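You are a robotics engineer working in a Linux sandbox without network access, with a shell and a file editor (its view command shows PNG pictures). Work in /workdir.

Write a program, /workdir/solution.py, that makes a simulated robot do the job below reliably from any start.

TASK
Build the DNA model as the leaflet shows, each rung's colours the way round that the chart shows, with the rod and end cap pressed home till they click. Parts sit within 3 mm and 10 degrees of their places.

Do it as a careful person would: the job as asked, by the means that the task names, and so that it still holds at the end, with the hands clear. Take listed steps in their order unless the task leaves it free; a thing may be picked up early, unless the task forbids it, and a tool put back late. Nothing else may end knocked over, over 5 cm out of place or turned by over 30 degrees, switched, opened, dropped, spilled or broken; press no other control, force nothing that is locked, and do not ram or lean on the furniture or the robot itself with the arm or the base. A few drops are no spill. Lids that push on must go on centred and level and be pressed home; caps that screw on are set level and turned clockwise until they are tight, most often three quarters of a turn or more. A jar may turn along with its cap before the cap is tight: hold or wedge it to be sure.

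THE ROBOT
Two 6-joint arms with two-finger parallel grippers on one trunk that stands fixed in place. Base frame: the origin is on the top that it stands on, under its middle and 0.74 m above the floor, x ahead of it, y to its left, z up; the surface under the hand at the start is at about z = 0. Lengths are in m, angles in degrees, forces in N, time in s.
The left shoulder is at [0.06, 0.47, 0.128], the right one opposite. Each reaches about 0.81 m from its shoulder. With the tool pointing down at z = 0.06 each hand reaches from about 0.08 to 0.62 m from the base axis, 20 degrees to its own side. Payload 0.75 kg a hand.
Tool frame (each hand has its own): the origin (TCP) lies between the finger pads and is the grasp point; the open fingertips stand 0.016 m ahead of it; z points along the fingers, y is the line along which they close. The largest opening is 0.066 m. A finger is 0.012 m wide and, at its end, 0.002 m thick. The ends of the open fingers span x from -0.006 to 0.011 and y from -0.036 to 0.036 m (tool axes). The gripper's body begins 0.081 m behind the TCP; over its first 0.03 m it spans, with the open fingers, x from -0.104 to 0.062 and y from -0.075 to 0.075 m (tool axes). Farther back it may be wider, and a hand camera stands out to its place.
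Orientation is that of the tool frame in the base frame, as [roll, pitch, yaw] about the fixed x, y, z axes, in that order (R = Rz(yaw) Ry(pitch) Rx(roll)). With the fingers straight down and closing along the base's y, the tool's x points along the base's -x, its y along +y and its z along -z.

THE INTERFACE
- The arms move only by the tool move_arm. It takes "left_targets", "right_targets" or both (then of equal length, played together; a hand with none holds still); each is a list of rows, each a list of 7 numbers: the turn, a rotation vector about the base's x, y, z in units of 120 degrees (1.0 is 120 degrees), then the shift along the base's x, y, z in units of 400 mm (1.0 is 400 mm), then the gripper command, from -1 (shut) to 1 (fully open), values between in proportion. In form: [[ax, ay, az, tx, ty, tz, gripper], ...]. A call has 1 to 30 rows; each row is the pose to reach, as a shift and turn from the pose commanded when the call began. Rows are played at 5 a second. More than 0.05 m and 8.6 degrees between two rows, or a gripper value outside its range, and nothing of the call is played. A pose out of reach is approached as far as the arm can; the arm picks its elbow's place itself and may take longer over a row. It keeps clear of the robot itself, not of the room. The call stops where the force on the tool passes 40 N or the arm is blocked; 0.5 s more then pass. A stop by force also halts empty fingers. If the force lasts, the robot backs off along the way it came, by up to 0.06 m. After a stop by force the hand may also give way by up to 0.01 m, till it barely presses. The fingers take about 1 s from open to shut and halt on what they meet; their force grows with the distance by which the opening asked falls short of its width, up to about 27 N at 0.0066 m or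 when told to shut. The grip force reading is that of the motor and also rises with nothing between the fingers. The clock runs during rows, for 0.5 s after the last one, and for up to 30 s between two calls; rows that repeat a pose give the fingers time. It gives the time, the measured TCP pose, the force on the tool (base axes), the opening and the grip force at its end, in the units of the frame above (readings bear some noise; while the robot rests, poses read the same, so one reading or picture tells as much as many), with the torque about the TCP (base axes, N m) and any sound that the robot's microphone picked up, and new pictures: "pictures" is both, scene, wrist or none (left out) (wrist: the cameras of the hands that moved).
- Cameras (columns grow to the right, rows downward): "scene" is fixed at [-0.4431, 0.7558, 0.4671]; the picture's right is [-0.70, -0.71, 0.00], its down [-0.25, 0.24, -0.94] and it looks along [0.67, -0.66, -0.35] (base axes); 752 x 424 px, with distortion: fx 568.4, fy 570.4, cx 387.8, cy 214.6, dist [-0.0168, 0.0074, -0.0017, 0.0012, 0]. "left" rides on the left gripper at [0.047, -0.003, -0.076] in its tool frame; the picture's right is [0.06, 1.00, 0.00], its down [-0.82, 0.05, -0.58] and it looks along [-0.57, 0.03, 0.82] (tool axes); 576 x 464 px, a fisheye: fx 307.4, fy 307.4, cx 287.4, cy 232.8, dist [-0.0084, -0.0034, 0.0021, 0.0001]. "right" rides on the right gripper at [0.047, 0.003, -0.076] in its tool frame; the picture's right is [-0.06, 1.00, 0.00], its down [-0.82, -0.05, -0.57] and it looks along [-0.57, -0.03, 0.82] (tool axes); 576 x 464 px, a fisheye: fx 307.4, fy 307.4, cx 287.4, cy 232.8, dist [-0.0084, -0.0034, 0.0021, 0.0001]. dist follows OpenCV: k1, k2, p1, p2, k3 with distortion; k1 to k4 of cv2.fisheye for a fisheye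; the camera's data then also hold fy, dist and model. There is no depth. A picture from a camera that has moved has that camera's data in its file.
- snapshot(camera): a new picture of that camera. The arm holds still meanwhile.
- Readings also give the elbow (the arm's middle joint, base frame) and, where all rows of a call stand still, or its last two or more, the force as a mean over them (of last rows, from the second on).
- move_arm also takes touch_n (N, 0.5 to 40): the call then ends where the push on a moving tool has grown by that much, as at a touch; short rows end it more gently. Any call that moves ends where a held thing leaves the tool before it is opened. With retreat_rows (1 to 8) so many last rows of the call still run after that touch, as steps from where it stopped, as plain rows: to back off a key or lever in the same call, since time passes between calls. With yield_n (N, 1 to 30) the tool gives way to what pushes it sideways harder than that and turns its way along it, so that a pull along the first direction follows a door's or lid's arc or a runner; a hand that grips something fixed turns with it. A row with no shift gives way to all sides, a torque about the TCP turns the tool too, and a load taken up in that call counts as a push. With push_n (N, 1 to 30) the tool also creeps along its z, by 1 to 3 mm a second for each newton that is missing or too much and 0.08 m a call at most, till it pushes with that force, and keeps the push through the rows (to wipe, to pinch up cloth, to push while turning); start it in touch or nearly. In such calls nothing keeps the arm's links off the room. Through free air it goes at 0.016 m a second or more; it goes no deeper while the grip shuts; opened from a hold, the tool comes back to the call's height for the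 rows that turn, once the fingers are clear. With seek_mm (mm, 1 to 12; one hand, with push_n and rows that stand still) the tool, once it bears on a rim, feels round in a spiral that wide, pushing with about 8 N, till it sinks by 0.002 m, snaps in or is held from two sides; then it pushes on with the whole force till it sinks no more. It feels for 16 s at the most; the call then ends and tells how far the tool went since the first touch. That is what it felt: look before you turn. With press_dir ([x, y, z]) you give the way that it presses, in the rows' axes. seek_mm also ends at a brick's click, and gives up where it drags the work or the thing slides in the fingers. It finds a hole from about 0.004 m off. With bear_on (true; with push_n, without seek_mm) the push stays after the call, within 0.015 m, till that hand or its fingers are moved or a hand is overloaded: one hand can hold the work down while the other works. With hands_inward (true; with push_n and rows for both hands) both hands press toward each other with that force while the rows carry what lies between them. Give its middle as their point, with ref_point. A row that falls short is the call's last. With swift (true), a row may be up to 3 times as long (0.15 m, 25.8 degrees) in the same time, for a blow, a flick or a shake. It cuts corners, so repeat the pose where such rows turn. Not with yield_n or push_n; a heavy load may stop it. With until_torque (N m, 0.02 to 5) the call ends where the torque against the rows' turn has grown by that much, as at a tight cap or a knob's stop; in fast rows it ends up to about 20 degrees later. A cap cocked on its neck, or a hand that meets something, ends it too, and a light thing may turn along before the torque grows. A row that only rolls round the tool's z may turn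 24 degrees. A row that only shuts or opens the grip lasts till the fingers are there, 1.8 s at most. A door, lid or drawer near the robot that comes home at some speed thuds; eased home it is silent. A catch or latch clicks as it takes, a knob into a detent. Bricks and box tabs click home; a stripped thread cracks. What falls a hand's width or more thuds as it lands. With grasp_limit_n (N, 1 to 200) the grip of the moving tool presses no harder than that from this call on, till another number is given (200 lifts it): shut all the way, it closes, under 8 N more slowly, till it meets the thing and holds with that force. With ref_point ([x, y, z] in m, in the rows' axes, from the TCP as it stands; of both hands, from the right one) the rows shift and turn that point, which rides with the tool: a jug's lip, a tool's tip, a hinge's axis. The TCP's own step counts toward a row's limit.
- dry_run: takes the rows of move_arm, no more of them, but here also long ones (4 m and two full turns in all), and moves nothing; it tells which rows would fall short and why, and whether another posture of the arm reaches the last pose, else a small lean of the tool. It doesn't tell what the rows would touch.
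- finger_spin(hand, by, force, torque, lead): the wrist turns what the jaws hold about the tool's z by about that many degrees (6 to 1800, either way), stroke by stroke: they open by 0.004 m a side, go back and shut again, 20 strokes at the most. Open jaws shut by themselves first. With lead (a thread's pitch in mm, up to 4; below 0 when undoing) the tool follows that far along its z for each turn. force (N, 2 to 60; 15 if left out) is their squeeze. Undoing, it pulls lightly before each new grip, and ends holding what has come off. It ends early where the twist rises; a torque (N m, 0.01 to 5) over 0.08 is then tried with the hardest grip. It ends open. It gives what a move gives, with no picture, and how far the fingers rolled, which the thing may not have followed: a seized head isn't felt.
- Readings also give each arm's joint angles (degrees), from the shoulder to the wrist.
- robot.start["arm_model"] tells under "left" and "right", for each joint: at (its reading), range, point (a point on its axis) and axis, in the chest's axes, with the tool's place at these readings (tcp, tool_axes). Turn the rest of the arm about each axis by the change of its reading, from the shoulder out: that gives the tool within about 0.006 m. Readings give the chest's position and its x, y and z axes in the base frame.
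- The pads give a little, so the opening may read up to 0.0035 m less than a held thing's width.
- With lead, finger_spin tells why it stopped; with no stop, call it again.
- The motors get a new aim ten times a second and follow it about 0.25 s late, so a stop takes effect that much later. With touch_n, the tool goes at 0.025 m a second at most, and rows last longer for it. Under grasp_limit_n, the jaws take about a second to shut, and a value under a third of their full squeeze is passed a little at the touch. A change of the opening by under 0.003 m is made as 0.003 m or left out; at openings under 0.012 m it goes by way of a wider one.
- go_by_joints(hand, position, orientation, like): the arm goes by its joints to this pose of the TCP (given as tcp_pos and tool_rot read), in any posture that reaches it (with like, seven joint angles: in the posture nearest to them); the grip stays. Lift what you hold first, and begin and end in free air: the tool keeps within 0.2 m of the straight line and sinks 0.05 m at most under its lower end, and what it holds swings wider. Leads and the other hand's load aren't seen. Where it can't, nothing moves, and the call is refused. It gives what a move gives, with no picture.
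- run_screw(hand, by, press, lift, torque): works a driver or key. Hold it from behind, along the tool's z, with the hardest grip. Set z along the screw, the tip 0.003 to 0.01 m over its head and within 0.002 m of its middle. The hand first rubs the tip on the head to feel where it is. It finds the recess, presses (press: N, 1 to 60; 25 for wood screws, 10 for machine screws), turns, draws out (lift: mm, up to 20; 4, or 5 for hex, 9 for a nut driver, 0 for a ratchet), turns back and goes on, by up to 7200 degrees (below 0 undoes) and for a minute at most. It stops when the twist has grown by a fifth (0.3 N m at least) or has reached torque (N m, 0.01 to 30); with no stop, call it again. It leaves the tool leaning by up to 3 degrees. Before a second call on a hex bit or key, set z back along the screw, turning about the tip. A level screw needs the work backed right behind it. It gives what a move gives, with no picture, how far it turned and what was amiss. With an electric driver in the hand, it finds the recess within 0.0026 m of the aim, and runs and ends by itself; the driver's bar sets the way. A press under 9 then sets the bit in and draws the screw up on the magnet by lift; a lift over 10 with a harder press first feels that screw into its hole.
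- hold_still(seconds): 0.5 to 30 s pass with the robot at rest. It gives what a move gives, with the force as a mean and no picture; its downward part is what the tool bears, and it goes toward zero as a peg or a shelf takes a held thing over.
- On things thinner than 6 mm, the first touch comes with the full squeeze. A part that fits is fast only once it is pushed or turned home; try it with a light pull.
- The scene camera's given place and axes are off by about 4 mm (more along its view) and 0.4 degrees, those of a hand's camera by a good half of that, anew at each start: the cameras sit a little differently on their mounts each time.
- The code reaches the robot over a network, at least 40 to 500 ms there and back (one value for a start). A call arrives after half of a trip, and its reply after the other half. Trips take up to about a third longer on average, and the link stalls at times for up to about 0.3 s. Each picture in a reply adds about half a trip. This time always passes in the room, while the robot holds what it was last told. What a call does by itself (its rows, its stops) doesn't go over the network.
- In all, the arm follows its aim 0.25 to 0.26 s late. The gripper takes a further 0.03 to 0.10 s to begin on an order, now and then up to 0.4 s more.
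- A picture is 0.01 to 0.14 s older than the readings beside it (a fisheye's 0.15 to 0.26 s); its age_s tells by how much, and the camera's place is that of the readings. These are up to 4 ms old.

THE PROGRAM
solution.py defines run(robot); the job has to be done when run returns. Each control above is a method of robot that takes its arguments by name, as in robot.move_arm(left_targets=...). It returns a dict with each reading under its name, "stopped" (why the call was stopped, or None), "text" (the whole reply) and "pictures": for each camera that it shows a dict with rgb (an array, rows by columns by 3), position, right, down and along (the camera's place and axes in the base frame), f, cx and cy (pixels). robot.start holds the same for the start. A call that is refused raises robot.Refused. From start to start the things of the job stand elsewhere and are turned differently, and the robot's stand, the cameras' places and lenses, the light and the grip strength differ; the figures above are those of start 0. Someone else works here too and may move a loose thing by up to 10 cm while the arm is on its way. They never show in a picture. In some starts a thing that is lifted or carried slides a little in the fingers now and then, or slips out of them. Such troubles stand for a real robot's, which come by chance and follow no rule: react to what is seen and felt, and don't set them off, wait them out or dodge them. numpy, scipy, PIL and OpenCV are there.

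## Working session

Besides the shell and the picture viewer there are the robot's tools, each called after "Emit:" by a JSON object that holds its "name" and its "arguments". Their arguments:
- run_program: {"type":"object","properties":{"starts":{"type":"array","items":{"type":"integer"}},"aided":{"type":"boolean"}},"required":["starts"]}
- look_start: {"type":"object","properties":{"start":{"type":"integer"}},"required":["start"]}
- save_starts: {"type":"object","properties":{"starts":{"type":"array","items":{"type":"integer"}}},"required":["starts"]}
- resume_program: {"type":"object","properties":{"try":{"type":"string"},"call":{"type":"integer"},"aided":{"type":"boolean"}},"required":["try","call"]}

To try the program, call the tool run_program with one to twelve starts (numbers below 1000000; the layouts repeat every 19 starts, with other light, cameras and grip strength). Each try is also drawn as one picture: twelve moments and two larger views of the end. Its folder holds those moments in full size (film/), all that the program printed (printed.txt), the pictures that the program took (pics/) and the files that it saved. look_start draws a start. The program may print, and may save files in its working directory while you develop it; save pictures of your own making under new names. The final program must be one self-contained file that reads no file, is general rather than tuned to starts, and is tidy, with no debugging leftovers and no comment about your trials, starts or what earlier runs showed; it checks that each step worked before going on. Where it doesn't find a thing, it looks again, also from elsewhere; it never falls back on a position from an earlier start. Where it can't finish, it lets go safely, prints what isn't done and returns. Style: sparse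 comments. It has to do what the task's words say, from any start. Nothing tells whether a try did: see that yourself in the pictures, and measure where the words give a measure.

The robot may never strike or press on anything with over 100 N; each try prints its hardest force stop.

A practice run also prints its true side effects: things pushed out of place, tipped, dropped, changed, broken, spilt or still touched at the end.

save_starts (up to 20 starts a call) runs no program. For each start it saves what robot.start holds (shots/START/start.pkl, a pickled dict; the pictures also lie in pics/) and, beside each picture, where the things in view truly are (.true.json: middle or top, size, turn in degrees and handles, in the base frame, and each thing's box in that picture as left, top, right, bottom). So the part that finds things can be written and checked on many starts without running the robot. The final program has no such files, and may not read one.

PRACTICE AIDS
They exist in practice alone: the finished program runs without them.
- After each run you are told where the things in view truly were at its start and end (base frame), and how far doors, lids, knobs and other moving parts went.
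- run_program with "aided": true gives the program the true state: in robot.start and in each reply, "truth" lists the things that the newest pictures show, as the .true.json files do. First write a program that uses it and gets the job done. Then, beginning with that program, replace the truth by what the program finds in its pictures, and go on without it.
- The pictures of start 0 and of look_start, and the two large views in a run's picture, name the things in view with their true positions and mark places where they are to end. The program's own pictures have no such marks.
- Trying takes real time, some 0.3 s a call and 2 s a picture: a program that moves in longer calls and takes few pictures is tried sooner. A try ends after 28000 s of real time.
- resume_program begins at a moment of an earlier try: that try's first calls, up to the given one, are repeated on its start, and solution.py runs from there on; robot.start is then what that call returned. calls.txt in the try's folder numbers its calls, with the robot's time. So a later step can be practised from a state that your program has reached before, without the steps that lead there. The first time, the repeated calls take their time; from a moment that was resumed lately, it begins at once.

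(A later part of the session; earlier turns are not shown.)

```bash
cd /workdir; cat src/f_arm.py src/g_plan.py
```

```text
# ---------------------------------------------------------------- the arms

OPEN = 66 * MM
STIFFNESS = np.array([110, 240, 240, 50, 50, 20])


def slack(side, q):
    """How far friction lets each joint trail its command."""
    return np.array([.27, .2 + .085 * abs(gravity(side, q)[1]), .33, .13, .1, .2]) * DEG


def borne(side, q):
    """The commanded pose that holds the joints at q against their own weight."""
    return fk(side, q - np.array([0, .17, .17, .45, .45, 0]) * DEG * gravity(side, q))


def span(a, b):
    """Roughly how far the hand goes between two postures."""
    return norm((a - b) * (.5, .5, .4, .15, .2, .1))


def steps(side, a, b, length, angle):
    """Joint angles from a to b, no step longer than given."""
    poses = [fk(side, q) for q in np.linspace(a, b, 7)]
    far, turned = np.max([apart(A, B) for A, B in zip(poses, poses[1:])], 0) * 6
    count = max(far / length, turned / angle, np.abs(b - a).max() / angle / 1.3)
    return list(np.linspace(a, b, int(count) + 2)[1:])


class Arm:
    """Moves one arm in true coordinates, leading each joint by what its friction holds back."""

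    def __init__(self, robot, side):
        self.robot, self.side = robot, side
        mount = inv(self.tool_reading(robot.start)) @ picture_pose(robot.start['pictures'][side])
        self.geometry = Geometry(side, mount)
        self.lead, self.width, self.clicked = np.zeros(6), OPEN, False
        self.held = self.hold = self.pinch = None
        self.shunned, self.wall = [], -1
        self.note(robot.start)

    def tool_reading(self, reply):
        R = Rotation.from_euler('xyz', reply[self.side + '_tool_rot'], degrees=True).as_matrix()
        return pose(R, reply[self.side + '_tcp_pos'])

    def note(self, reply):
        self.reading, self.opening = ik(self.side, self.tool_reading(reply)), reply[self.side + '_grip_width']
        self.clicked |= any(sound in str(reply.get('heard')) for sound in ('snap', 'click'))
        self.force = reply[self.side + '_wrist_force'] #dbg
        if self.held:
            self.held.T = self.T @ self.hold

    @property
    def q(self):
        return self.geometry.true(self.reading)

    @property
    def T(self):
        return fk(self.side, self.q)

    def clearance(self, q):
        """How much nearer the hand may come to the arm's base, or the upper arm to the wall."""
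        crank = shoulder(self.side) + rz(q[0]) @ ry(q[1]) @ (UPPER_ARM * (0, 0, 1))
        return min(from_base(q), crank[1] - self.wall - 50 * MM)

    def leeway(self, q):
        """The room that is left in the joints, as an angle."""
        reading = q - self.geometry.x[:6]
        return min(np.minimum(reading - Q_LOW, Q_HIGH - reading).min(), 8 * self.clearance(q))

    def reaches(self, *poses):
        return all(self.leeway(ik(self.side, T)) > -2 * DEG for T in poses)

    def command(self, aims, rest=1):
        """Plays joint aims. The lead that is left is kept whole, as the hand may bear on something."""
        last, path = self.reading + self.lead, []
        for aim in aims:
            path += steps(self.side, path[-1] if path else last, aim, 48 * MM, 8.3 * DEG)
        path += path[-1:] * rest
        while path:
            rows, base = [], borne(self.side, last)
            for last in path[:30]:
                C = borne(self.side, last)
                rows.append([*untwist(C @ inv(base))[3:] / (120 * DEG), *(C - base)[:3, 3] / .4, self.width / OPEN * 2 - 1])
            path = path[30:]
            try:
                reply = self.robot.move_arm(**{self.side + '_targets': np.array(rows).tolist()})
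            except self.robot.Refused as error:
                raise Trouble(error) from error
            self.note(reply)
            self.lead = last - self.reading
            short = any('out of reach' in key for key in reply) and span(last, self.reading) > 12 * MM
            if reply['stopped'] or short:
                print(reply['text']) #dbg
                self.lead = np.zeros(6)
                raise Trouble(reply['stopped'] or 'a pose is out of reach')

    def play(self, qs, rest=1, free=True):
        lead, last, aims, before = self.lead, self.reading, [], self.reading
        path = np.unwrap([before, *map(self.geometry.read, qs)], axis=0)[1:]
        if np.abs(path).max() > 177 * DEG:
            raise Trouble('the wrist is at its end')
        for q in path:
            going, most = np.abs(q - last) > .08 * DEG, slack(self.side, q)
            lead, last = np.where(going, np.sign(q - last) * most, np.clip(lead, -most, most)), np.where(going, q, last)
            aims.append(q + lead)
        self.command(aims, rest)
        if free:
            moved = (self.reading - before) * np.sign(lead) > .25 * DEG
            self.lead = np.clip(np.where(moved, .6 * lead + .4 * self.lead, self.lead), -most, most)

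    def swing(self, q, pace=40 * MM):
        self.play(steps(self.side, self.q, q, pace, 3.3 * pace))

    def glide(self, T, pace=15 * MM, free=True):
        """Moves the tool along a straight line. Gives what is left of the way."""
        start = self.T
        far, turned = apart(start, T)
        count = int(max(far / pace, turned / (3.3 * pace))) + 1
        self.play([ik(self.side, between(start, T, (k + 1) / count)) for k in range(count)], free=free)
        print('   glide', self.side, round(far / MM), ((T - self.T)[:3, 3] / MM).round(1), round(apart(T, self.T)[1] / DEG, 2), np.round(self.force, 1), (self.lead / DEG).round(2)) #dbg
        return (T - self.T)[:3, 3]

    def creep(self, T, way, stages=(11, 7, 3.5, 0)):
        """Comes to a pose in short steps along one way, so that the joints keep turning the same way round.
        Tells whether the way was free."""
        rests = (self.glide(shift(*-way * left * MM) @ T) @ way for left in stages)
        return all(rest < 6.5 * MM or k == 0 for k, rest in enumerate(rests))

    def press(self, point, limit, give):
        """Pushes straight down with a point of the tool, ever harder, till a click or till it has sunk too far."""
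        start, trim = self.T, np.zeros(6)
        for force in np.arange(3, limit + 1, 3):
            sunk = move(start, point)[2] - move(self.T, point)[2]
            if sunk > give:
                break
            q = self.q + wrap(ik(self.side, shift(z=-sunk) @ start) - self.q)
            places, axes, T = chain(self.side, q)
            torque = -force * np.cross(axes, move(T, point) - places)[:, 2]
            trim += .7 * (q - self.q)
            friction = np.clip(2 * torque, -1, 1) * slack(self.side, q)
            self.command([self.geometry.read(q) + trim + friction + torque / STIFFNESS])
            print('   press', force, ((move(self.T, point) - move(start, point)) / MM).round(1), (untwist(self.T @ inv(start))[3:] / DEG).round(1), np.round(self.force, 1), 'lead', (self.lead / DEG).round(2), 'tq', torque.round(1), self.clicked) #dbg
            if self.clicked:
                break
        self.command([self.reading])

    def grip(self, width):
        self.width = width
        self.command([self.reading + self.lead], rest=2)

    def take(self, thing):
        self.held, self.hold = thing, inv(self.T) @ thing.T

    def let_go(self):
        """Stops pushing first, so that the hand stays where it is as the fingers open."""
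        self.held = None
        self.command([self.reading])
        self.grip(self.pinch.gape)

    def look(self):
        view = View(self.robot.snapshot(camera=self.side)['pictures'][self.side], self.geometry, self.opening)
        self.lead, self.reading = self.lead + self.reading - view.q, view.q
        if self.held:
            self.held.T = self.T @ self.hold
        return view


# ---------------------------------------------------------------- grips and ways

def surface(*corners):
    axes = [np.linspace(a, b, (b - a) // 13 + 2) for a, b in zip(corners[:3], corners[3:])]
    P = np.stack(np.meshgrid(*axes), -1).reshape(-1, 3)
    return P[((P == P.min(0)) | (P == P.max(0))).any(1)] * MM


PALM = np.vstack([surface(40, -12, -90, 62, 12, -69), surface(-35, -75, -111, 35, 75, -81),
                  surface(-108, -25, -140, -30, 25, -81), surface(-35, -35, -240, 35, 35, -111)])
BLADE = np.array([(2.6 + a * np.interp(z, (-56, -34, 16), (31, 23, 5.3)), b * np.interp(z, (-34, 16), (20, 2)), z)
                  for z in np.linspace(16, -81, 11) for a in (-1, 0, 1) for b in (0, 1)]) * MM
PINCH = np.array([2.6, 0, 9]) * MM
BACK = shift(z=-60 * MM)

# How many turns of a part are alike.
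SYMMETRY = dict(red=1, yellow=1, spacer=2, cap=24, plate=2, rod=24)


class Grip:
    """The tool's pose on a part, the width between the fingers, and how much speaks against it."""

    def __init__(self, heading, pitch, point, width, cost, play=22, roll=0):
        tool = hand(heading * DEG, pitch * DEG, (0, 0, 0)) @ shift(*-PINCH)
        self.T = pose(rx(roll * DEG), np.array(point) * MM) @ tool
        self.width, self.gape, self.cost = width * MM, (width + play) * MM, cost * DEG
        self.name = (heading, pitch, point) #dbg

    def fits(self, opening):
        return abs(opening + MM - self.width) < min(3.5 * MM, .55 * self.width)


def both_ways(heading, pitch, *more):
    """One grip with the camera on either side."""
    return [Grip(heading, pitch, *more), Grip(heading + 180, 180 - pitch, *more)]


def rung_grips(s):
    """Grips on one half of a rung, for any way that it may lie: by the bar's sides, by its faces and by the bead."""
    sides = [both_ways(90 - s * 90, pitch, (s * 27, 0, z), 17.6, 0, 16)
             for pitch, z in ((68, 10), (90, 10), (250, 5), (270, 5), (290, 5))]
    faces = [both_ways(0, pitch, (s * x, s * 5, 7.2), 12.3, 0, 14, -s * 90)
             for x, pitch in ((27, 90), (-27, 57), (-27, 123))]
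    bead = [both_ways(-s * 90, pitch, (s * 47.5, s * 18, z), 14, 10)
            for pitch, z in ((-25, 16), (0, 16), (25, 16), (68, 17), (90, 17), (270, 12), (295, 12))]
    return sum(sides + faces + bead, [])


def hub_grips(pitches, headings):
    return [Grip(h, pitch, (0, 0, 12.5), 28, cost) for pitch in pitches for h, cost in headings]


# At a pitch of 48 degrees the camera just clears the rod, and the palm just clears the table.
# Turned the negative way from the bar, a finger opens close over a bead.
ALONG_BAR = [(end + a, cost) for end in (0, 180)
             for a, cost in ((4, 0), (11, 1), (-4, 2), (-11, 3), (17, 5), (-17, 6), (24, 14), (-24, 14))]
ALL_ROUND = [(a, 0) for a in range(0, 180, 12)]
FITTING = dict(red=hub_grips([48], ALONG_BAR), yellow=hub_grips([48], ALONG_BAR), spacer=hub_grips([48], ALL_ROUND),
               cap=[Grip(0, pitch, (0, 0, 15), 24, (90 - pitch) / 5) for pitch in (90, 75, 65, 55, 47)],
               rod=[Grip(0, pitch, (0, 0, z), 10, (44 - pitch) / 2) for pitch, z in ((44, 42), (38, 65), (30, 90))],
               plate=[Grip(0, pitch, (x, 0, 24), 3, abs(90 - pitch) / 10 + abs(x) / 8)
                      for pitch in (125, 117, 112, 107, 99, 90, 75, 60, 48) for x in (0, -12, 12, -22, 22)])
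# A rung that lies close along an arm's base can only be taken by a bead.
RUNG_GRIPS = hub_grips([90, 75, 60, 48], ALONG_BAR) + [
    Grip(a - s * 90, pitch, (s * 47.5, s * 16.5, 17), 14, 25) for s in (1, -1) for a in (-20, 0, 20) for pitch in (52, 68)]
CARRYING = dict(FITTING, red=RUNG_GRIPS, yellow=RUNG_GRIPS, spacer=hub_grips([90, 70, 50], ALL_ROUND[::2]))
# A fallen part is taken aslant, so that the hand can swing over to the other side.
ASLANT = [(0, 51, 13), (180, 141, 13), (0, 0, 9), (180, 180, 9), (180, 231, 8), (0, 321, 8)]
BY_THE_END = [Grip(90 - s * 90, pitch, (s * 27, 0, 5), 17.6, 0, 38) for s in (1, -1) for pitch in (224, 228)]
BY_THE_EDGE = [Grip(heading, 90 + s * lean, (-s * 27, s * 5, 7.2), 12.3, 0, 14, -s * 90)
               for s in (1, -1) for heading, lean in ((0, 0), (0, -20), (180, 0), (180, 20))]
TURNING = {kind: [Grip(heading, pitch, (0, 0, z), width, 0) for heading, pitch, z in ASLANT]
           for kind, width in (('cap', 24), ('spacer', 28))} | dict.fromkeys(PAIRS, BY_THE_END + BY_THE_EDGE)
# Where there is no room for that, it is first moved aside as it lies.
SHIFTING = {kind: both_ways(0, 0, (0, 0, length / 2), length, 0, 16, 90) + [Grip(0, 270, (0, 0, 6), width, 0, 16)]
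            for kind, width, length in (('cap', 24, 22), ('spacer', 28, 18))}
SHIFTING |= dict.fromkeys(PAIRS, rung_grips(1) + rung_grips(-1))
# The ways to lay a part down, the best first, each with the grips that are to turn it further.
RESTS = ({kind: [(UPRIGHT, []), (LYING, TURNING[kind][:2]), (OVERTURNED, TURNING[kind][4:])] for kind in ('cap', 'spacer')}
         | dict.fromkeys(PAIRS, [(rest, []) for rest in [UPRIGHT] + LEANING] + [(OVERTURNED, BY_THE_END)]
                         + [(rest, BY_THE_EDGE) for rest in ON_EDGE])
         | dict(plate=[(UPRIGHT, [])], rod=[(LYING, [])]))


def raised(T, height):
    return shift(z=height) @ T


def body(side, q, width, cargo=np.zeros((0, 3))):
    """Points of a hand, its forearm and what it carries."""
    places, _, T = chain(side, q)
    finger = BLADE + (0, width / 2, 0)
    forearm = np.linspace(places[2], places[3], 16)[:, None] + 30 * MM * CIRCLE[::4] - (0, 0, 30 * MM)
    return np.vstack([move(T, np.vstack([PALM, finger, finger * (1, -1, 1), cargo])), *forearm])


def points_of(kind):
    return outline(SHAPES[kind], np.ones(3))[0]


class Space:
    """The room that is free above the table, with a tight and a wide margin."""

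    def __init__(self, room, skip=()):
        self.tight, self.wide = room.heights(4 * MM, skip), room.heights(16 * MM, skip)

    @staticmethod
    def gap(heights, P):
        return (P[:, 2] - heights[cell(P)]).min()

    def ease(self, arm, T, width, rise):
        """Room left in the joints to work at a pose, to back off from it and to lift; below 0 where it can't be."""
        poses = [T @ BACK, T] + [raised(T, z) for z in np.linspace(0, rise, int(rise / .09) + 2)[1:]]
        qs, room = [], 15 * DEG
        for P in poses:
            qs.append(ik(arm.side, P))
            room = min(room, arm.leeway(qs[-1]))
            if room < 0 or T[1, 3] * SIDES[arm.side] < -.22:
                return -1
        if np.abs(np.diff(qs, axis=0)).max() > 50 * DEG:
            return -1
        P = body(arm.side, qs[1], width)
        if min(self.gap(self.tight, P - T[:3, 2] * back) for back in (0, .012, .025, .04, .06)) < 2.5 * MM:
            return -1
        return room if self.gap(self.wide, P) > 0 else room / 2

    def options(self, arms, kind, T, grips, rise=50 * MM):
        """For each arm and grip: its ease, the part's pose and the joint angles, in each of the part's like turns."""
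        found, turns = {}, 24 if kind in ROUND and tilt(T) > 50 * DEG else SYMMETRY[kind]
        for a in np.arange(turns) * 2 * np.pi / turns:
            for arm in arms:
                for grip in grips:
                    tool = T @ turn(a) @ grip.T
                    ease = self.ease(arm, tool, grip.gape, rise)
                    if ease > 0:
                        q = ik(arm.side, tool)
                        ease -= 12 * DEG * sum(np.exp(-(span(q, other) / .06) ** 2) for other in arm.shunned)
                        found.setdefault((arm, grip), []).append((ease, T @ turn(a), q))
        return found

    def route(self, arm, goal):
        """A clear way: up from the start, through the joints and down to the goal. Gives its stations."""
        cargo = move(arm.hold, points_of(arm.held.kind)) if arm.held else np.zeros((0, 3))
        here, there, dice = arm.q, ik(arm.side, goal), np.random.default_rng(0)

        def free(q):
            P = body(arm.side, q, max(arm.width, arm.opening), cargo)
            return self.gap(heights, P) > margin and arm.clearance(q) > margin - 7 * MM

        def above(T, least=-2 * DEG):
            qs = [ik(arm.side, T)]
            for z in np.arange(.02, .33, .02):
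                q = ik(arm.side, raised(T, z))
                if arm.leeway(q) < least or np.abs(q - qs[-1]).max() > 25 * DEG:
                    break
                qs.append(q)
            return [q for q in qs if free(q)]

        def clear(a, b):
            return all(map(free, np.linspace(a, b, int(span(a, b) / .01) + 3)[1:-1]))

        for heights, margin in ((self.wide, 15 * MM), (self.wide, 5 * MM), (self.tight, 5 * MM)):
            starts, ends = above(arm.T), above(goal)
            if not starts and heights is self.tight:
                starts = above(arm.T if arm.held else arm.T @ BACK, -5.5 * DEG)
            ways = [[a, b] for a in starts for b in ends]
            for k in dice.integers(len(ways), size=400) if ways else ():
                via = np.mean(ways[k], 0) + dice.normal((0, -20, 0, 0, 0, 0), 20) * DEG
                if arm.leeway(via) > 0 and free(via):
                    ways.append([ways[k][0], via, ways[k][1]])
            for way in sorted(ways, key=lambda way: sum(map(span, [here] + way, way + [there])) + .1 * len(way)):
                if all(map(clear, way, way[1:])):
                    return way
            print('   no way with margin', margin, len(starts), len(ends)) #dbg
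        raise Trouble('no clear way')

    def usable(self, arm, poses):
        """Those poses that can be taken, in their order, but the cramped ones last."""
        def room(T):
            q = ik(arm.side, T)
            return min(arm.leeway(q) / (5 * DEG), self.gap(self.tight, body(arm.side, q, arm.opening)) / .01, 1)

        return sorted((T for T in poses if room(T) > -.4), key=lambda T: -room(T))


def in_hand(arm):
    """The one option that an arm has on the part that it holds."""
    return {(arm, arm.pinch): [(15 * DEG, arm.held.T, arm.q)]}


def join(picks, ends):
    """The best pair of a way to take a part and a way to set it down: merit, arm, grip and the part's two poses."""
    pairs = [(min(a, b) + .1 * (a + b) - grip.cost - 3 * DEG * norm(qa - qb), arm, grip, A, B)
             for (arm, grip), firsts in picks.items() for a, A, qa in firsts for b, B, qb in ends.get((arm, grip), ())]
    return max(pairs, key=lambda pair: pair[0], default=None)


def lay_bys(room, space, part, rest, holds, headings):
    """Poses of a part on clear spots of the table, the nearest first, with the arm and grip that they face."""
    clear = cv2.erode(np.uint8(room.table & (space.wide == 0)), disc(16 * MM))[::8, ::8]
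    spots, points = GRID[::8, ::8][clear > 0], points_of(part.kind)
    for spot in spots[np.argsort(norm(spots - part.p) + .5 * np.abs(spots[:, 1]))]:
        for arm, grip in holds:
            radial = np.arctan2(*(spot - shoulder(arm.side))[1::-1]) - np.arctan2(*(rest @ grip.T)[1::-1, 2])
            for heading in headings:
                S = pose(rz(radial + heading * DEG), spot) @ rest
                under = cell(move(S, points))
                if not space.wide[under].any() and room.table[under].all():
                    yield arm, grip, S


def relay(room, space, part, picks, ends):
    """The best way to lay a part down so that it can be taken again as one of the ends needs."""
    wanted = sorted(ends, key=lambda key: key[1].cost - max(end[0] for end in ends[key]))
    wanted = [key for arm in {key[0] for key in ends} for key in [k for k in wanted if k[0] is arm][:2]]
    best = None
    for arm, grip, S in lay_bys(room, space, part, UPRIGHT, wanted, (0, 25, -25, 50, -50)) if picks else ():
        again = join(space.options([arm], part.kind, S, [grip]), ends)
        if not again or best and again[0] <= best[0]:
            continue
        downs = {}
        for carrier, hold in picks:
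            downs.update(space.options([carrier], part.kind, S, [hold]))
        first = join(picks, downs)
        if first and (not best or min(first[0], again[0]) > best[0]):
            best = (min(first[0], again[0]), *first[1:])
            if best[0] > 7 * DEG:
                break
    return best


def set_down(room, space, part, picks):
    """A way to lay a part down as nearly upright as it can be, and else so that it can be stood up next."""
    kind = part.kind
    for rest, onward in RESTS[kind]:
        holds = [key for key in picks if (rest @ key[1].T)[2, 2] < (.2 if kind in PAIRS else -.55)]
        holds.sort(key=lambda key: -max(pick[0] for pick in picks[key]))
        ways = (join(picks, space.options([arm], kind, S, [grip]))
                for arm, grip, S in islice(lay_bys(room, space, part, rest, holds[:3], range(0, 360, 45)), 0, 4000, 5)
                if not onward or space.options([arm], kind, S, onward))
        best = max(islice(filter(None, ways), 30), key=lambda way: way[0], default=None)
        if best:
            return best


def make_room(room, arms, parts):
    """The moves that take a close neighbour away from parts that are hemmed in."""
    P = np.vstack([move(part.T, points_of(part.kind))[::6] for part in parts])
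    for other in room.about():
        gap = norm(move(other.T, points_of(other.kind))[:, None] - P).min()
        if not other.fallen and other not in parts and gap < 30 * MM:
            space = Space(room, [other])
            picks = space.options(arms, other.kind, other.T, CARRYING[other.kind])
            space.wide[norm(GRID[:, :, None] - P[::4]).min(2) < 45 * MM] += MM
            way = set_down(room, space, other, picks)
            if way:
                yield way[0], other, *way[1:], False


def plan(room, arms, kind, place, rise):
    """The next move towards a place: part, arm, grip, the part's poses before and after, and if it is the last."""
    skip = [t for t in room.model if t.kind == 'rod'] + [arm.held for arm in arms]
    ends = Space(room, skip).options(arms, kind, place, FITTING[kind], rise)
    if not ends:
        raise Trouble('its place is out of reach')
    holder = next((arm for arm in arms if arm.held), None)
    parts = [holder.held] if holder else [part for part in room.of(kind) if not part.fallen]
    parts.sort(key=lambda part: norm(part.p - place[:3, 3]))
    spaces, moves = {part: Space(room, [part]) for part in parts}, []

    def picks(part, grips):
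        return in_hand(holder) if holder else spaces[part].options(arms, kind, part.T, grips)

    upright = [part for part in parts if holder or tilt(part.T) < 50 * DEG]
    for part in upright:
        way = join(picks(part, {grip: 0 for _, grip in ends}), ends)
        moves += [(way[0] + 5 * DEG, part, *way[1:], True)] if way else []
    for part in upright if kind in LOOSE else ():
        if any(move[0] > 5 * DEG for move in moves):
            break
        way = relay(room, spaces[part], part, picks(part, CARRYING[kind]), ends)
        moves += [(way[0], part, *way[1:], False)] if way else []
    for grips in (TURNING, SHIFTING):
        for part in parts if kind in LOOSE and not moves else ():
            way = set_down(room, spaces[part], part, picks(part, grips[kind]))
            moves += [(way[0], part, *way[1:], False)] if way else []
    if parts and not moves and not holder:
        moves = list(make_room(room, arms, parts))
    if not moves:
        raise Trouble('there is no way to take it' if parts else 'it is not in sight')
    print('  plan', kind, 'ends', round(max(e[0] for v in ends.values() for e in v) / DEG), 'merit', round(max(m[0] for m in moves) / DEG)) #dbg
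    return max(moves, key=lambda move: move[0])[1:]
```

```bash
cd /workdir; sed -n 430,486p runs/053_start220/log.txt | cut -c1-200; grep -E "  move |plan " runs/053_start220/log.txt | cut -c1-160
```

```text
   HOLD red True [ 0.5  0.2  1.4  0.4  0.2 -0.2]
   glide right 51 [ 0.2 -0.3 -3.2] 0.22 [7.4 4.7 4.2] [ 0.27 -0.82  0.33 -0.13 -0.1   0.02]
   glide right 5 [ 0.1  0.4 -0.2] 0.21 [3.3 1.6 0.2] [ 0.27 -0.73  0.19 -0.05 -0.01 -0.2 ]
   glide right 9 [-0.8 -0.2  0.1] 0.14 [9.1 4.8 3.5] [ 0.27 -0.82  0.33  0.13 -0.1  -0.2 ]
   glide right 5 [-0.3  0.2 -0.1] 0.29 [8.5 5.4 4.2] [ 0.23 -0.82  0.33  0.13 -0.1  -0.2 ]
   glide right 4 [ 0.8 -1.  -0. ] 0.5 [8.2 4.5 3.6] [ 0.19 -0.77  0.2  -0.01  0.01 -0.2 ]
   glide right 13 [ 0.4 -0.7 -0.3] 0.31 [5.3 3.2 1.5] [ 0.15 -0.67  0.05 -0.3   0.21  0.07]
   SINK red [-0.4  0.7  0.3]
   glide right 56 [ 1.  -0.7 -4.8] 0.92 [4.  2.6 0.1] [ 0.13 -0.61  0.25 -0.06  0.01  0.01]
   glide right 61 [ 0.1 -0.8  3.7] 0.63 [1.3 1.2 1. ] [ 0.09  0.56  0.33  0.13 -0.1  -0.2 ]
   glide right 6 [-0.4 -1.1 -2.9] 0.33 [4.7 3.1 2.8] [ 0.06 -0.77  0.7   0.03 -0.23 -0.25]
   SINK red [0.4 1.1 2.9]
   glide right 60 [-0.3  1.1  2.6] 0.59 [ 0.7  1.4 -1.7] [-0.26 -0.73 -0.33 -0.05  0.1   0.13]
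   417 fit foot share 0.66 256 [-0.5  0.4 -0.3 -0.1 -0.   0.1]
   417 fit red share 0.73 0 [-0.4 -0.6  0.8 -0.1 -0.1 -0.2]
   THERE red 0.235 0.26
   CHECK red [-0.4 -0.6  0.8 -0.1 -0.1 -0.2] False
TRUE foot [0.44, -0.051] -84 | nam:z11,a180,t0,d45 bla:z30,a324,t0,d0 red:z46,a0,t0,d0 red:z62,a216,t0,d0 yel:z78,a72,t0,d0 yel:z94,a288,t0,d0 yel:z110,a324,t0,d0 cen:z12,a74,t0,d0 red:z126,a180,t0,d0
STEP 9 yellow after call 417 t 697
  plan yellow ends 8 merit -3
  move yellow right (184, 75, (0, 0, 12.5)) [ 0.43  -0.253  0.   ] [ 0.212 -0.192  0.   ] False
   glide right 40 [ 1.1 -0.3 -0.6] 0.35 [-1.5 -0.6 -2.4] [-0.18 -0.73 -0.33 -0.13  0.1   0.2 ]
   glide right 40 [-0.2 -0.   1. ] 0.25 [0.2 0.3 2.2] [-0.27  0.71  0.33 -0.1  -0.1  -0.16]
   421 fit yellow share 0.69 109 [ 0.6  0.7 -0.1  0.   0.  -0. ]
   MARKS yellow [np.float64(1.0), np.float64(0.875)]
   glide right 43 [0.5 0.9 0.1] 0.22 [ 0.4 -0.1  2.5] [ 0.27  0.8   0.31  0.13 -0.1  -0.15]
   glide right 7 [-0.6 -0.   0.7] 0.23 [0.7 0.2 1.8] [ 0.27  0.68  0.33  0.13 -0.1  -0.08]
   glide right 5 [ 0.8 -1.  -0. ] 0.53 [ 6.1  2.5 -0.9] [ 0.19 -0.65  0.09  0.05  0.1  -0.02]
   glide right 4 [1.  1.3 1.6] 0.5 [-0.7 -1.1  1.2] [ 0.13  0.75 -0.06  0.    0.03 -0.05]
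   opening 0.027 [ 1.  -1.3  3.3  0.6  0.5 -0.1]
   glide right 80 [1.1 1.2 0.5] 0.49 [ 0.1 -0.6 -2.2] [ 0.06 -0.77 -0.33 -0.02  0.03  0.1 ]
   glide right 81 [-1.   0.7  1.2] 0.2 [0.5 1.8 1.6] [-0.16  0.55  0.32 -0.07 -0.08  0.2 ]
   glide right 15 [-0.9  0.5 -4.9] 0.33 [-0.3  0.  14.1] [ 0.27  0.63  0.33  0.07 -0.1   0.14]
   glide right 13 [-0.1 -1.7  4.5] 0.32 [1.3 0.3 2.7] [0.2  0.39 0.3  0.06 0.1  0.09]
   glide right 2 [ 0.5 -0.7 -0.1] 0.22 [0.9 0.5 6.1] [0.1  0.63 0.33 0.01 0.1  0.2 ]
   glide right 60 [2.3 2.3 0.7] 0.33 [-0.3 -1.7 -2.5] [ 0.24 -0.52 -0.33  0.04  0.1  -0.2 ]
  plan yellow ends 8 merit 2
  move yellow left (169, 48, (0, 0, 12.5)) [ 0.212 -0.191  0.   ] [ 0.443 -0.057  0.142] True
   new yellow [ 0.229 -0.251  0.   ] True
   438 fit yellow share 0.46 89 [-0.7  1.7  0.1  0.   0.  -2.1]
   MARKS yellow [np.float64(1.0), np.float64(0.875)]
   glide left 44 [-1.6 -0.9  0.7] 0.5 [-2.5  6.9  0.7] [-0.27  0.93 -0.33  0.04  0.1  -0.02]
   glide left 8 [-0.7 -0.1  1.4] 0.35 [-3.4  7.7  0.8] [-0.27  0.8  -0.15 -0.01 -0.09 -0.11]
   glide left 4 [0.5 1.2 0.2] 0.16 [-1.6  5.3  1. ] [-0.23  0.86 -0.22  0.07 -0.06 -0.1 ]
   glide left 3 [-0.6 -1.   0.1] 0.23 [-2.3  6.5  0.1] [-0.27  0.94 -0.33  0.13  0.1  -0.2 ]
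   opening 0.0262 [ 2.6 -0.2 -0.1  0.4  0.4  0.1]
   glide left 140 [ 1.1  0.3 -2.1] 0.66 [ 0.2  0.8 -2.4] [-0.07 -0.89 -0.31  0.13  0.09 -0.2 ]
   glide left 20 [ 0.6  0.8 -3.3] 0.26 [ 6.  -7.   3.6] [-0.2  -0.81  0.33 -0.13 -0.1   0.2 ]
   top [-1.    0.75] 0.55 0.39 45
   447 fit yellow share 0.73 104 [-0.8 -0.1  2.3 -0.9  2.9  8.3]
   HOLD yellow True [ 0.9  0.1  1.5 -6.6 -2.2  5.2]
   glide left 48 [ 3.7 -4.   2. ] 0.53 [-0.9  1.3  0.2] [-0.27  0.9  -0.33 -0.03  0.1  -0.05]
   glide left 5 [ 3.7 -4.  11. ] 1.2 [-2.3  1.8 -0.8] [-0.25  0.9  -0.33  0.13  0.1  -0.2 ]
   glide left 6 [-1.8  1.1 11.4] 0.72 [ 5.7 -5.9  1.8] [-0.25  0.9  -0.33  0.12  0.1  -0.2 ]
   glide left 7 [  6.3  -5.2 -28.6] 2.51 [-2.6  3.3 -0.8] [-0.23 -0.9   0.33 -0.04 -0.1   0.18]
   glide left 31 [  9.  -10.4  14.8] 0.83 [ 0.1  0.7 -1.2] [-0.23 -0.87  0.33  0.02 -0.08 -0.04]
   glide left 0 [ 0.1 -0.1 -0.9] 0.14 [-1.6  0.6 -1.4] [-0.21 -0.87  0.33 -0.06 -0.1   0.06]
  plan plate ends 15 merit 13
  move plate right (0, 112, (22, 0, 24)) [ 0.385 -0.435  0.026] [ 0.398 -0.061  0.011] True
  plan rod ends 15 merit 20
  move rod right (0, 44, (0, 0, 42)) [ 0.457 -0.417  0.008] [ 0.446 -0.057  0.013] True
  plan spacer ends 15 merit 13
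  move spacer left (120, 70, (0, 0, 12.5)) [0.26  0.347 0.   ] [0.244 0.192 0.   ] False
  plan spacer ends 15 merit 13
  move spacer left (120, 70, (0, 0, 12.5)) [0.261 0.348 0.   ] [0.244 0.192 0.   ] False
  plan spacer ends 15 merit 18
  move spacer right (120, 48, (0, 0, 12.5)) [0.244 0.192 0.   ] [ 0.443 -0.057  0.03 ] True
  plan red ends 15 merit 16
  move red left (184, 75, (0, 0, 12.5)) [0.23  0.082 0.   ] [0.244 0.064 0.   ] False
  plan red ends 15 merit 22
  move red right (184, 48, (0, 0, 12.5)) [0.244 0.064 0.   ] [ 0.443 -0.058  0.046] True
  plan red ends 7 merit -3
  move red right (184, 75, (0, 0, 12.5)) [ 0.245 -0.272  0.   ] [ 0.052 -0.192  0.   ] False
  plan red ends 7 merit 2
  move red left (169, 48, (0, 0, 12.5)) [ 0.052 -0.192  0.   ] [ 0.443 -0.057  0.063] True
  plan yellow ends 15 merit 20
  move yellow right (4, 48, (0, 0, 12.5)) [ 0.225 -0.044  0.   ] [ 0.443 -0.056  0.078] True
  plan yellow ends 15 merit 14
  move yellow right (184, 90, (0, 0, 12.5)) [ 0.417 -0.188  0.   ] [ 0.308 -0.096  0.   ] False
  plan yellow ends 15 merit 19
  move yellow right (184, 48, (0, 0, 12.5)) [ 0.307 -0.096  0.   ] [ 0.443 -0.057  0.093] True
  plan yellow ends 15 merit 13
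  move yellow left (184, 90, (0, 0, 12.5)) [0.452 0.104 0.   ] [0.34  0.128 0.   ] False
  plan yellow ends 15 merit 21
  move yellow right (184, 48, (0, 0, 12.5)) [0.339 0.128 0.   ] [ 0.443 -0.057  0.11 ] True
  plan red ends 15 merit 14
  move red right (4, 48, (0, 0, 12.5)) [ 0.274 -0.427  0.   ] [ 0.443 -0.057  0.126] True
  plan yellow ends 8 merit -3
  move yellow right (184, 75, (0, 0, 12.5)) [ 0.43  -0.253  0.   ] [ 0.212 -0.192  0.   ] False
  plan yellow ends 8 merit 2
  move yellow left (169, 48, (0, 0, 12.5)) [ 0.212 -0.191  0.   ] [ 0.443 -0.057  0.142] True
  plan yellow ends 7 merit -7
  move yellow left (169, 48, (0, 0, 12.5)) [0.302 0.43  0.309] [0.244 0.096 0.   ] False
  plan yellow ends 7 merit -7
  move yellow left (184, 60, (0, 0, 12.5)) [ 0.246  0.088 -0.   ] [0.244 0.096 0.   ] False
  plan yellow ends 7 merit -7
  move yellow left (184, 48, (0, 0, 12.5)) [0.244 0.097 0.   ] [0.244 0.096 0.   ] False
  plan yellow ends 7 merit -2
  move yellow right (-24, 48, (0, 0, 12.5)) [0.245 0.096 0.   ] [ 0.444 -0.057  0.142] True
  plan red ends 15 merit 11
  move red left (184, 60, (0, 0, 12.5)) [0.307 0.232 0.   ] [0.276 0.192 0.   ] False
  plan red ends 15 merit 17
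  move red right (11, 48, (0, 0, 12.5)) [0.276 0.191 0.   ] [ 0.443 -0.057  0.158] True
  plan red ends 15 merit 9
  move red left (4, 60, (0, 0, 12.5)) [0.148 0.292 0.   ] [0.148 0.224 0.   ] False
  plan red ends 15 merit 14
  move red right (4, 48, (0, 0, 12.5)) [0.148 0.224 0.   ] [ 0.443 -0.057  0.173] True
  plan yellow ends 15 merit 8
  move yellow right (176, 90, (0, 0, 12.5)) [ 0.434 -0.327 -0.   ] [ 0.436 -0.224  0.   ] False
  plan yellow ends 15 merit 17
  move yellow right (11, 48, (0, 0, 12.5)) [ 0.437 -0.223  0.   ] [ 0.443 -0.057  0.189] True
  plan yellow ends 15 merit 15
  move yellow right (176, 48, (0, 0, 12.5)) [ 0.235 -0.251  0.   ] [ 0.442 -0.058  0.205] True
  plan red ends 7 merit -4
  move red left (4, 75, (0, 0, 12.5)) [0.441 0.427 0.   ] [ 0.18 -0.16  0.  ] False
  plan red ends 7 merit 1
  move red left (-11, 48, (0, 0, 12.5)) [ 0.18  -0.161  0.   ] [ 0.443 -0.057  0.222] True
  plan cap ends 15 merit 8
  move cap left (0, 90, (0, 0, 15)) [0.405 0.2   0.   ] [0.372 0.128 0.   ] False
  plan cap ends 15 merit 13
  move cap right (0, 55, (0, 0, 15)) [0.372 0.129 0.   ] [ 0.443 -0.056  0.242] True
```

```bash
cd /workdir; cat src/a_geom.py
```

```text
"""Builds the DNA model: name plate, rod, spacer, twelve rungs and end cap."""
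from contextlib import suppress
from copy import copy
from itertools import islice

import cv2
import numpy as np
from scipy import ndimage
from scipy.spatial.transform import Rotation

MM, DEG = 1e-3, np.pi / 180
SIDES, DOWN = {'left': 1, 'right': -1}, np.array([0, 0, -1])
CIRCLE = np.array([(np.cos(a), np.sin(a), 0) for a in np.arange(16) * np.pi / 8])


class Trouble(Exception):
    """A step did not work."""


# A fit on a poor picture may also fail in its arithmetic.
FAILURES = (Trouble, ValueError, cv2.error)


# ---------------------------------------------------------------- poses and kinematics

def rx(a):
    c, s = np.cos(a), np.sin(a)
    return np.array([[1, 0, 0], [0, c, -s], [0, s, c]])


def ry(a):
    c, s = np.cos(a), np.sin(a)
    return np.array([[c, 0, s], [0, 1, 0], [-s, 0, c]])


def rz(a):
    c, s = np.cos(a), np.sin(a)
    return np.array([[c, -s, 0], [s, c, 0], [0, 0, 1]])


def pose(R=np.eye(3), p=(0, 0, 0)):
    T = np.eye(4)
    T[:3, :3], T[:3, 3] = R, p
    return T


def shift(x=0., y=0., z=0.):
    return pose(p=(x, y, z))


def turn(a):
    return pose(rz(a))


def inv(T):
    return pose(T[:3, :3].T, -T[:3, :3].T @ T[:3, 3])


def twist(x):
    return pose(cv2.Rodrigues(np.array(x[3:], float))[0], x[:3])


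def untwist(T):
    return np.r_[T[:3, 3], Rotation.from_matrix(T[:3, :3]).as_rotvec()]


def move(T, P):
    return np.asarray(P) @ T[:3, :3].T + T[:3, 3]


def norm(v):
    return np.linalg.norm(v, axis=-1)


def unit(v):
    return v / np.maximum(norm(v), 1e-12)[..., None]


def wrap(a, period=2 * np.pi):
    return (a + period / 2) % period - period / 2


def yaw(T):
    return np.arctan2(T[1, 0], T[0, 0])


def tilt(T):
    return np.arccos(np.clip(T[2, 2], -1, 1))


def on_table(T):
    return pose(rz(yaw(T)), T[:3, 3] * (1, 1, 0))


def apart(A, B):
    return norm(A[:3, 3] - B[:3, 3]), np.arccos(np.clip(((A[:3, :3] * B[:3, :3]).sum() - 1) / 2, -1, 1))


def between(A, B, f):
    R = Rotation.from_rotvec(untwist(B @ inv(A))[3:] * f).as_matrix()
    return pose(R @ A[:3, :3], A[:3, 3] + f * (B[:3, 3] - A[:3, 3]))


def hand(heading, pitch, p, camera_up=True):
    """Tool pose that points along the heading and so far below level, closing level."""
    R = rz(heading) @ ry(pitch + np.pi / 2)
    return pose(R @ rz(np.pi) if camera_up else R, p)


UPPER_ARM, FOREARM, WRIST = np.array([.05955, 0, .3]), .3, .1997
Q_LOW = np.array([-170, -95, 20, -170, 12, -171]) * DEG
Q_HIGH = np.array([170, 67, 164, 170, 122, 171]) * DEG


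def shoulder(side):
    return np.array([.06, .47 * SIDES[side], .128])


def chain(side, q):
    """Joint places, joint axes and tool pose."""
    R1 = rz(q[0])
    R2 = R1 @ ry(q[1])
    R3 = R2 @ ry(q[2])
    R5 = R3 @ rz(q[3]) @ ry(q[4])
    top = shoulder(side)
    elbow = top + R2 @ UPPER_ARM
    wrist = elbow + R3[:, 2] * FOREARM
    places = np.array([top, top, elbow, wrist, wrist, wrist])
    axes = np.array([R1[:, 2], R2[:, 1], R3[:, 1], R3[:, 2], R5[:, 1], R5[:, 2]])
    return places, axes, pose(R5 @ rz(q[5]), wrist + R5[:, 2] * WRIST)


def fk(side, q):
    return chain(side, q)[2]


def ik(side, T):
    """Elbow-up joint angles; a pose beyond reach gives a stretched elbow."""
    w = T[:3, 3] - T[:3, 2] * WRIST - shoulder(side)
    upper, crank = norm(UPPER_ARM), np.arctan2(UPPER_ARM[0], UPPER_ARM[2])
    bend = np.arccos(np.clip((w @ w - upper ** 2 - FOREARM ** 2) / (2 * upper * FOREARM), -1, 1))
    q0, q2 = np.arctan2(w[1], w[0]), bend + crank
    q1 = np.arctan2(norm(w[:2]), w[2]) - np.arctan2(FOREARM * np.sin(bend), upper + FOREARM * np.cos(bend)) - crank
    M = (rz(q0) @ ry(q1 + q2)).T @ T[:3, :3]
    return np.array([q0, q1, q2, np.arctan2(M[1, 2], M[0, 2]), np.arccos(np.clip(M[2, 2], -1, 1)),
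                     np.arctan2(M[2, 1], -M[2, 0])])


def from_base(q):
    """How much nearer to its own arm's base the robot lets the hand come."""
    corners = [(0, .025, 0), (0, -.025, 0), (0, .05, -.09), (0, -.05, -.09), (-.09, 0, -.14)]
    w = move(fk('left', q), corners) - shoulder('left')
    return norm(np.c_[w[:, :2], np.maximum(w[:, 2], 0)]).min() - .13


def gravity(side, q):
    """Rough torque of the arm's own weight on each joint."""
    places, axes, T = chain(side, q)
    centres = np.array([(places[1] + places[2]) / 2, (places[2] + places[3]) / 2, move(T, (-.01, 0, -.12))])
    weights = np.array([8., 7, 8]) * (np.arange(3) >= np.array([0, 0, 1, 2, 2, 2])[:, None])
    arm = weights @ centres - weights.sum(1)[:, None] * places
    return axes[:, 1] * arm[:, 0] - axes[:, 0] * arm[:, 1]


class Geometry:
    """Where tool and camera truly are for given readings: joint offsets, sag and the camera's mount."""

    def __init__(self, side, mount):
        self.side, self.nominal = side, mount
        self.guess = np.r_[[0] * 6, 0, .05 * DEG, .25 * DEG, .5 * DEG, [0] * 6]
        self.spread = np.r_[np.array([1, 1, 1, 3, 2, 3, .1, .2, .5, .6]) * DEG, 2 * MM, 2 * MM, 4 * MM, [.3 * DEG] * 3]
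        self.x = self.guess.copy()

    def error(self, q, x):
        return x[:6] + np.r_[0, x[6:10], 0] * gravity(self.side, q)

    def true(self, q):
        return q + self.error(q, self.x)

    def read(self, q):
        return q - self.error(q - self.x[:6], self.x)

    def mount(self):
        return self.nominal @ twist(self.x[10:])

    def camera(self, q, change=0):
        x = self.x + change
        return fk(self.side, q + self.error(q, x)) @ self.nominal @ twist(x[10:])
```

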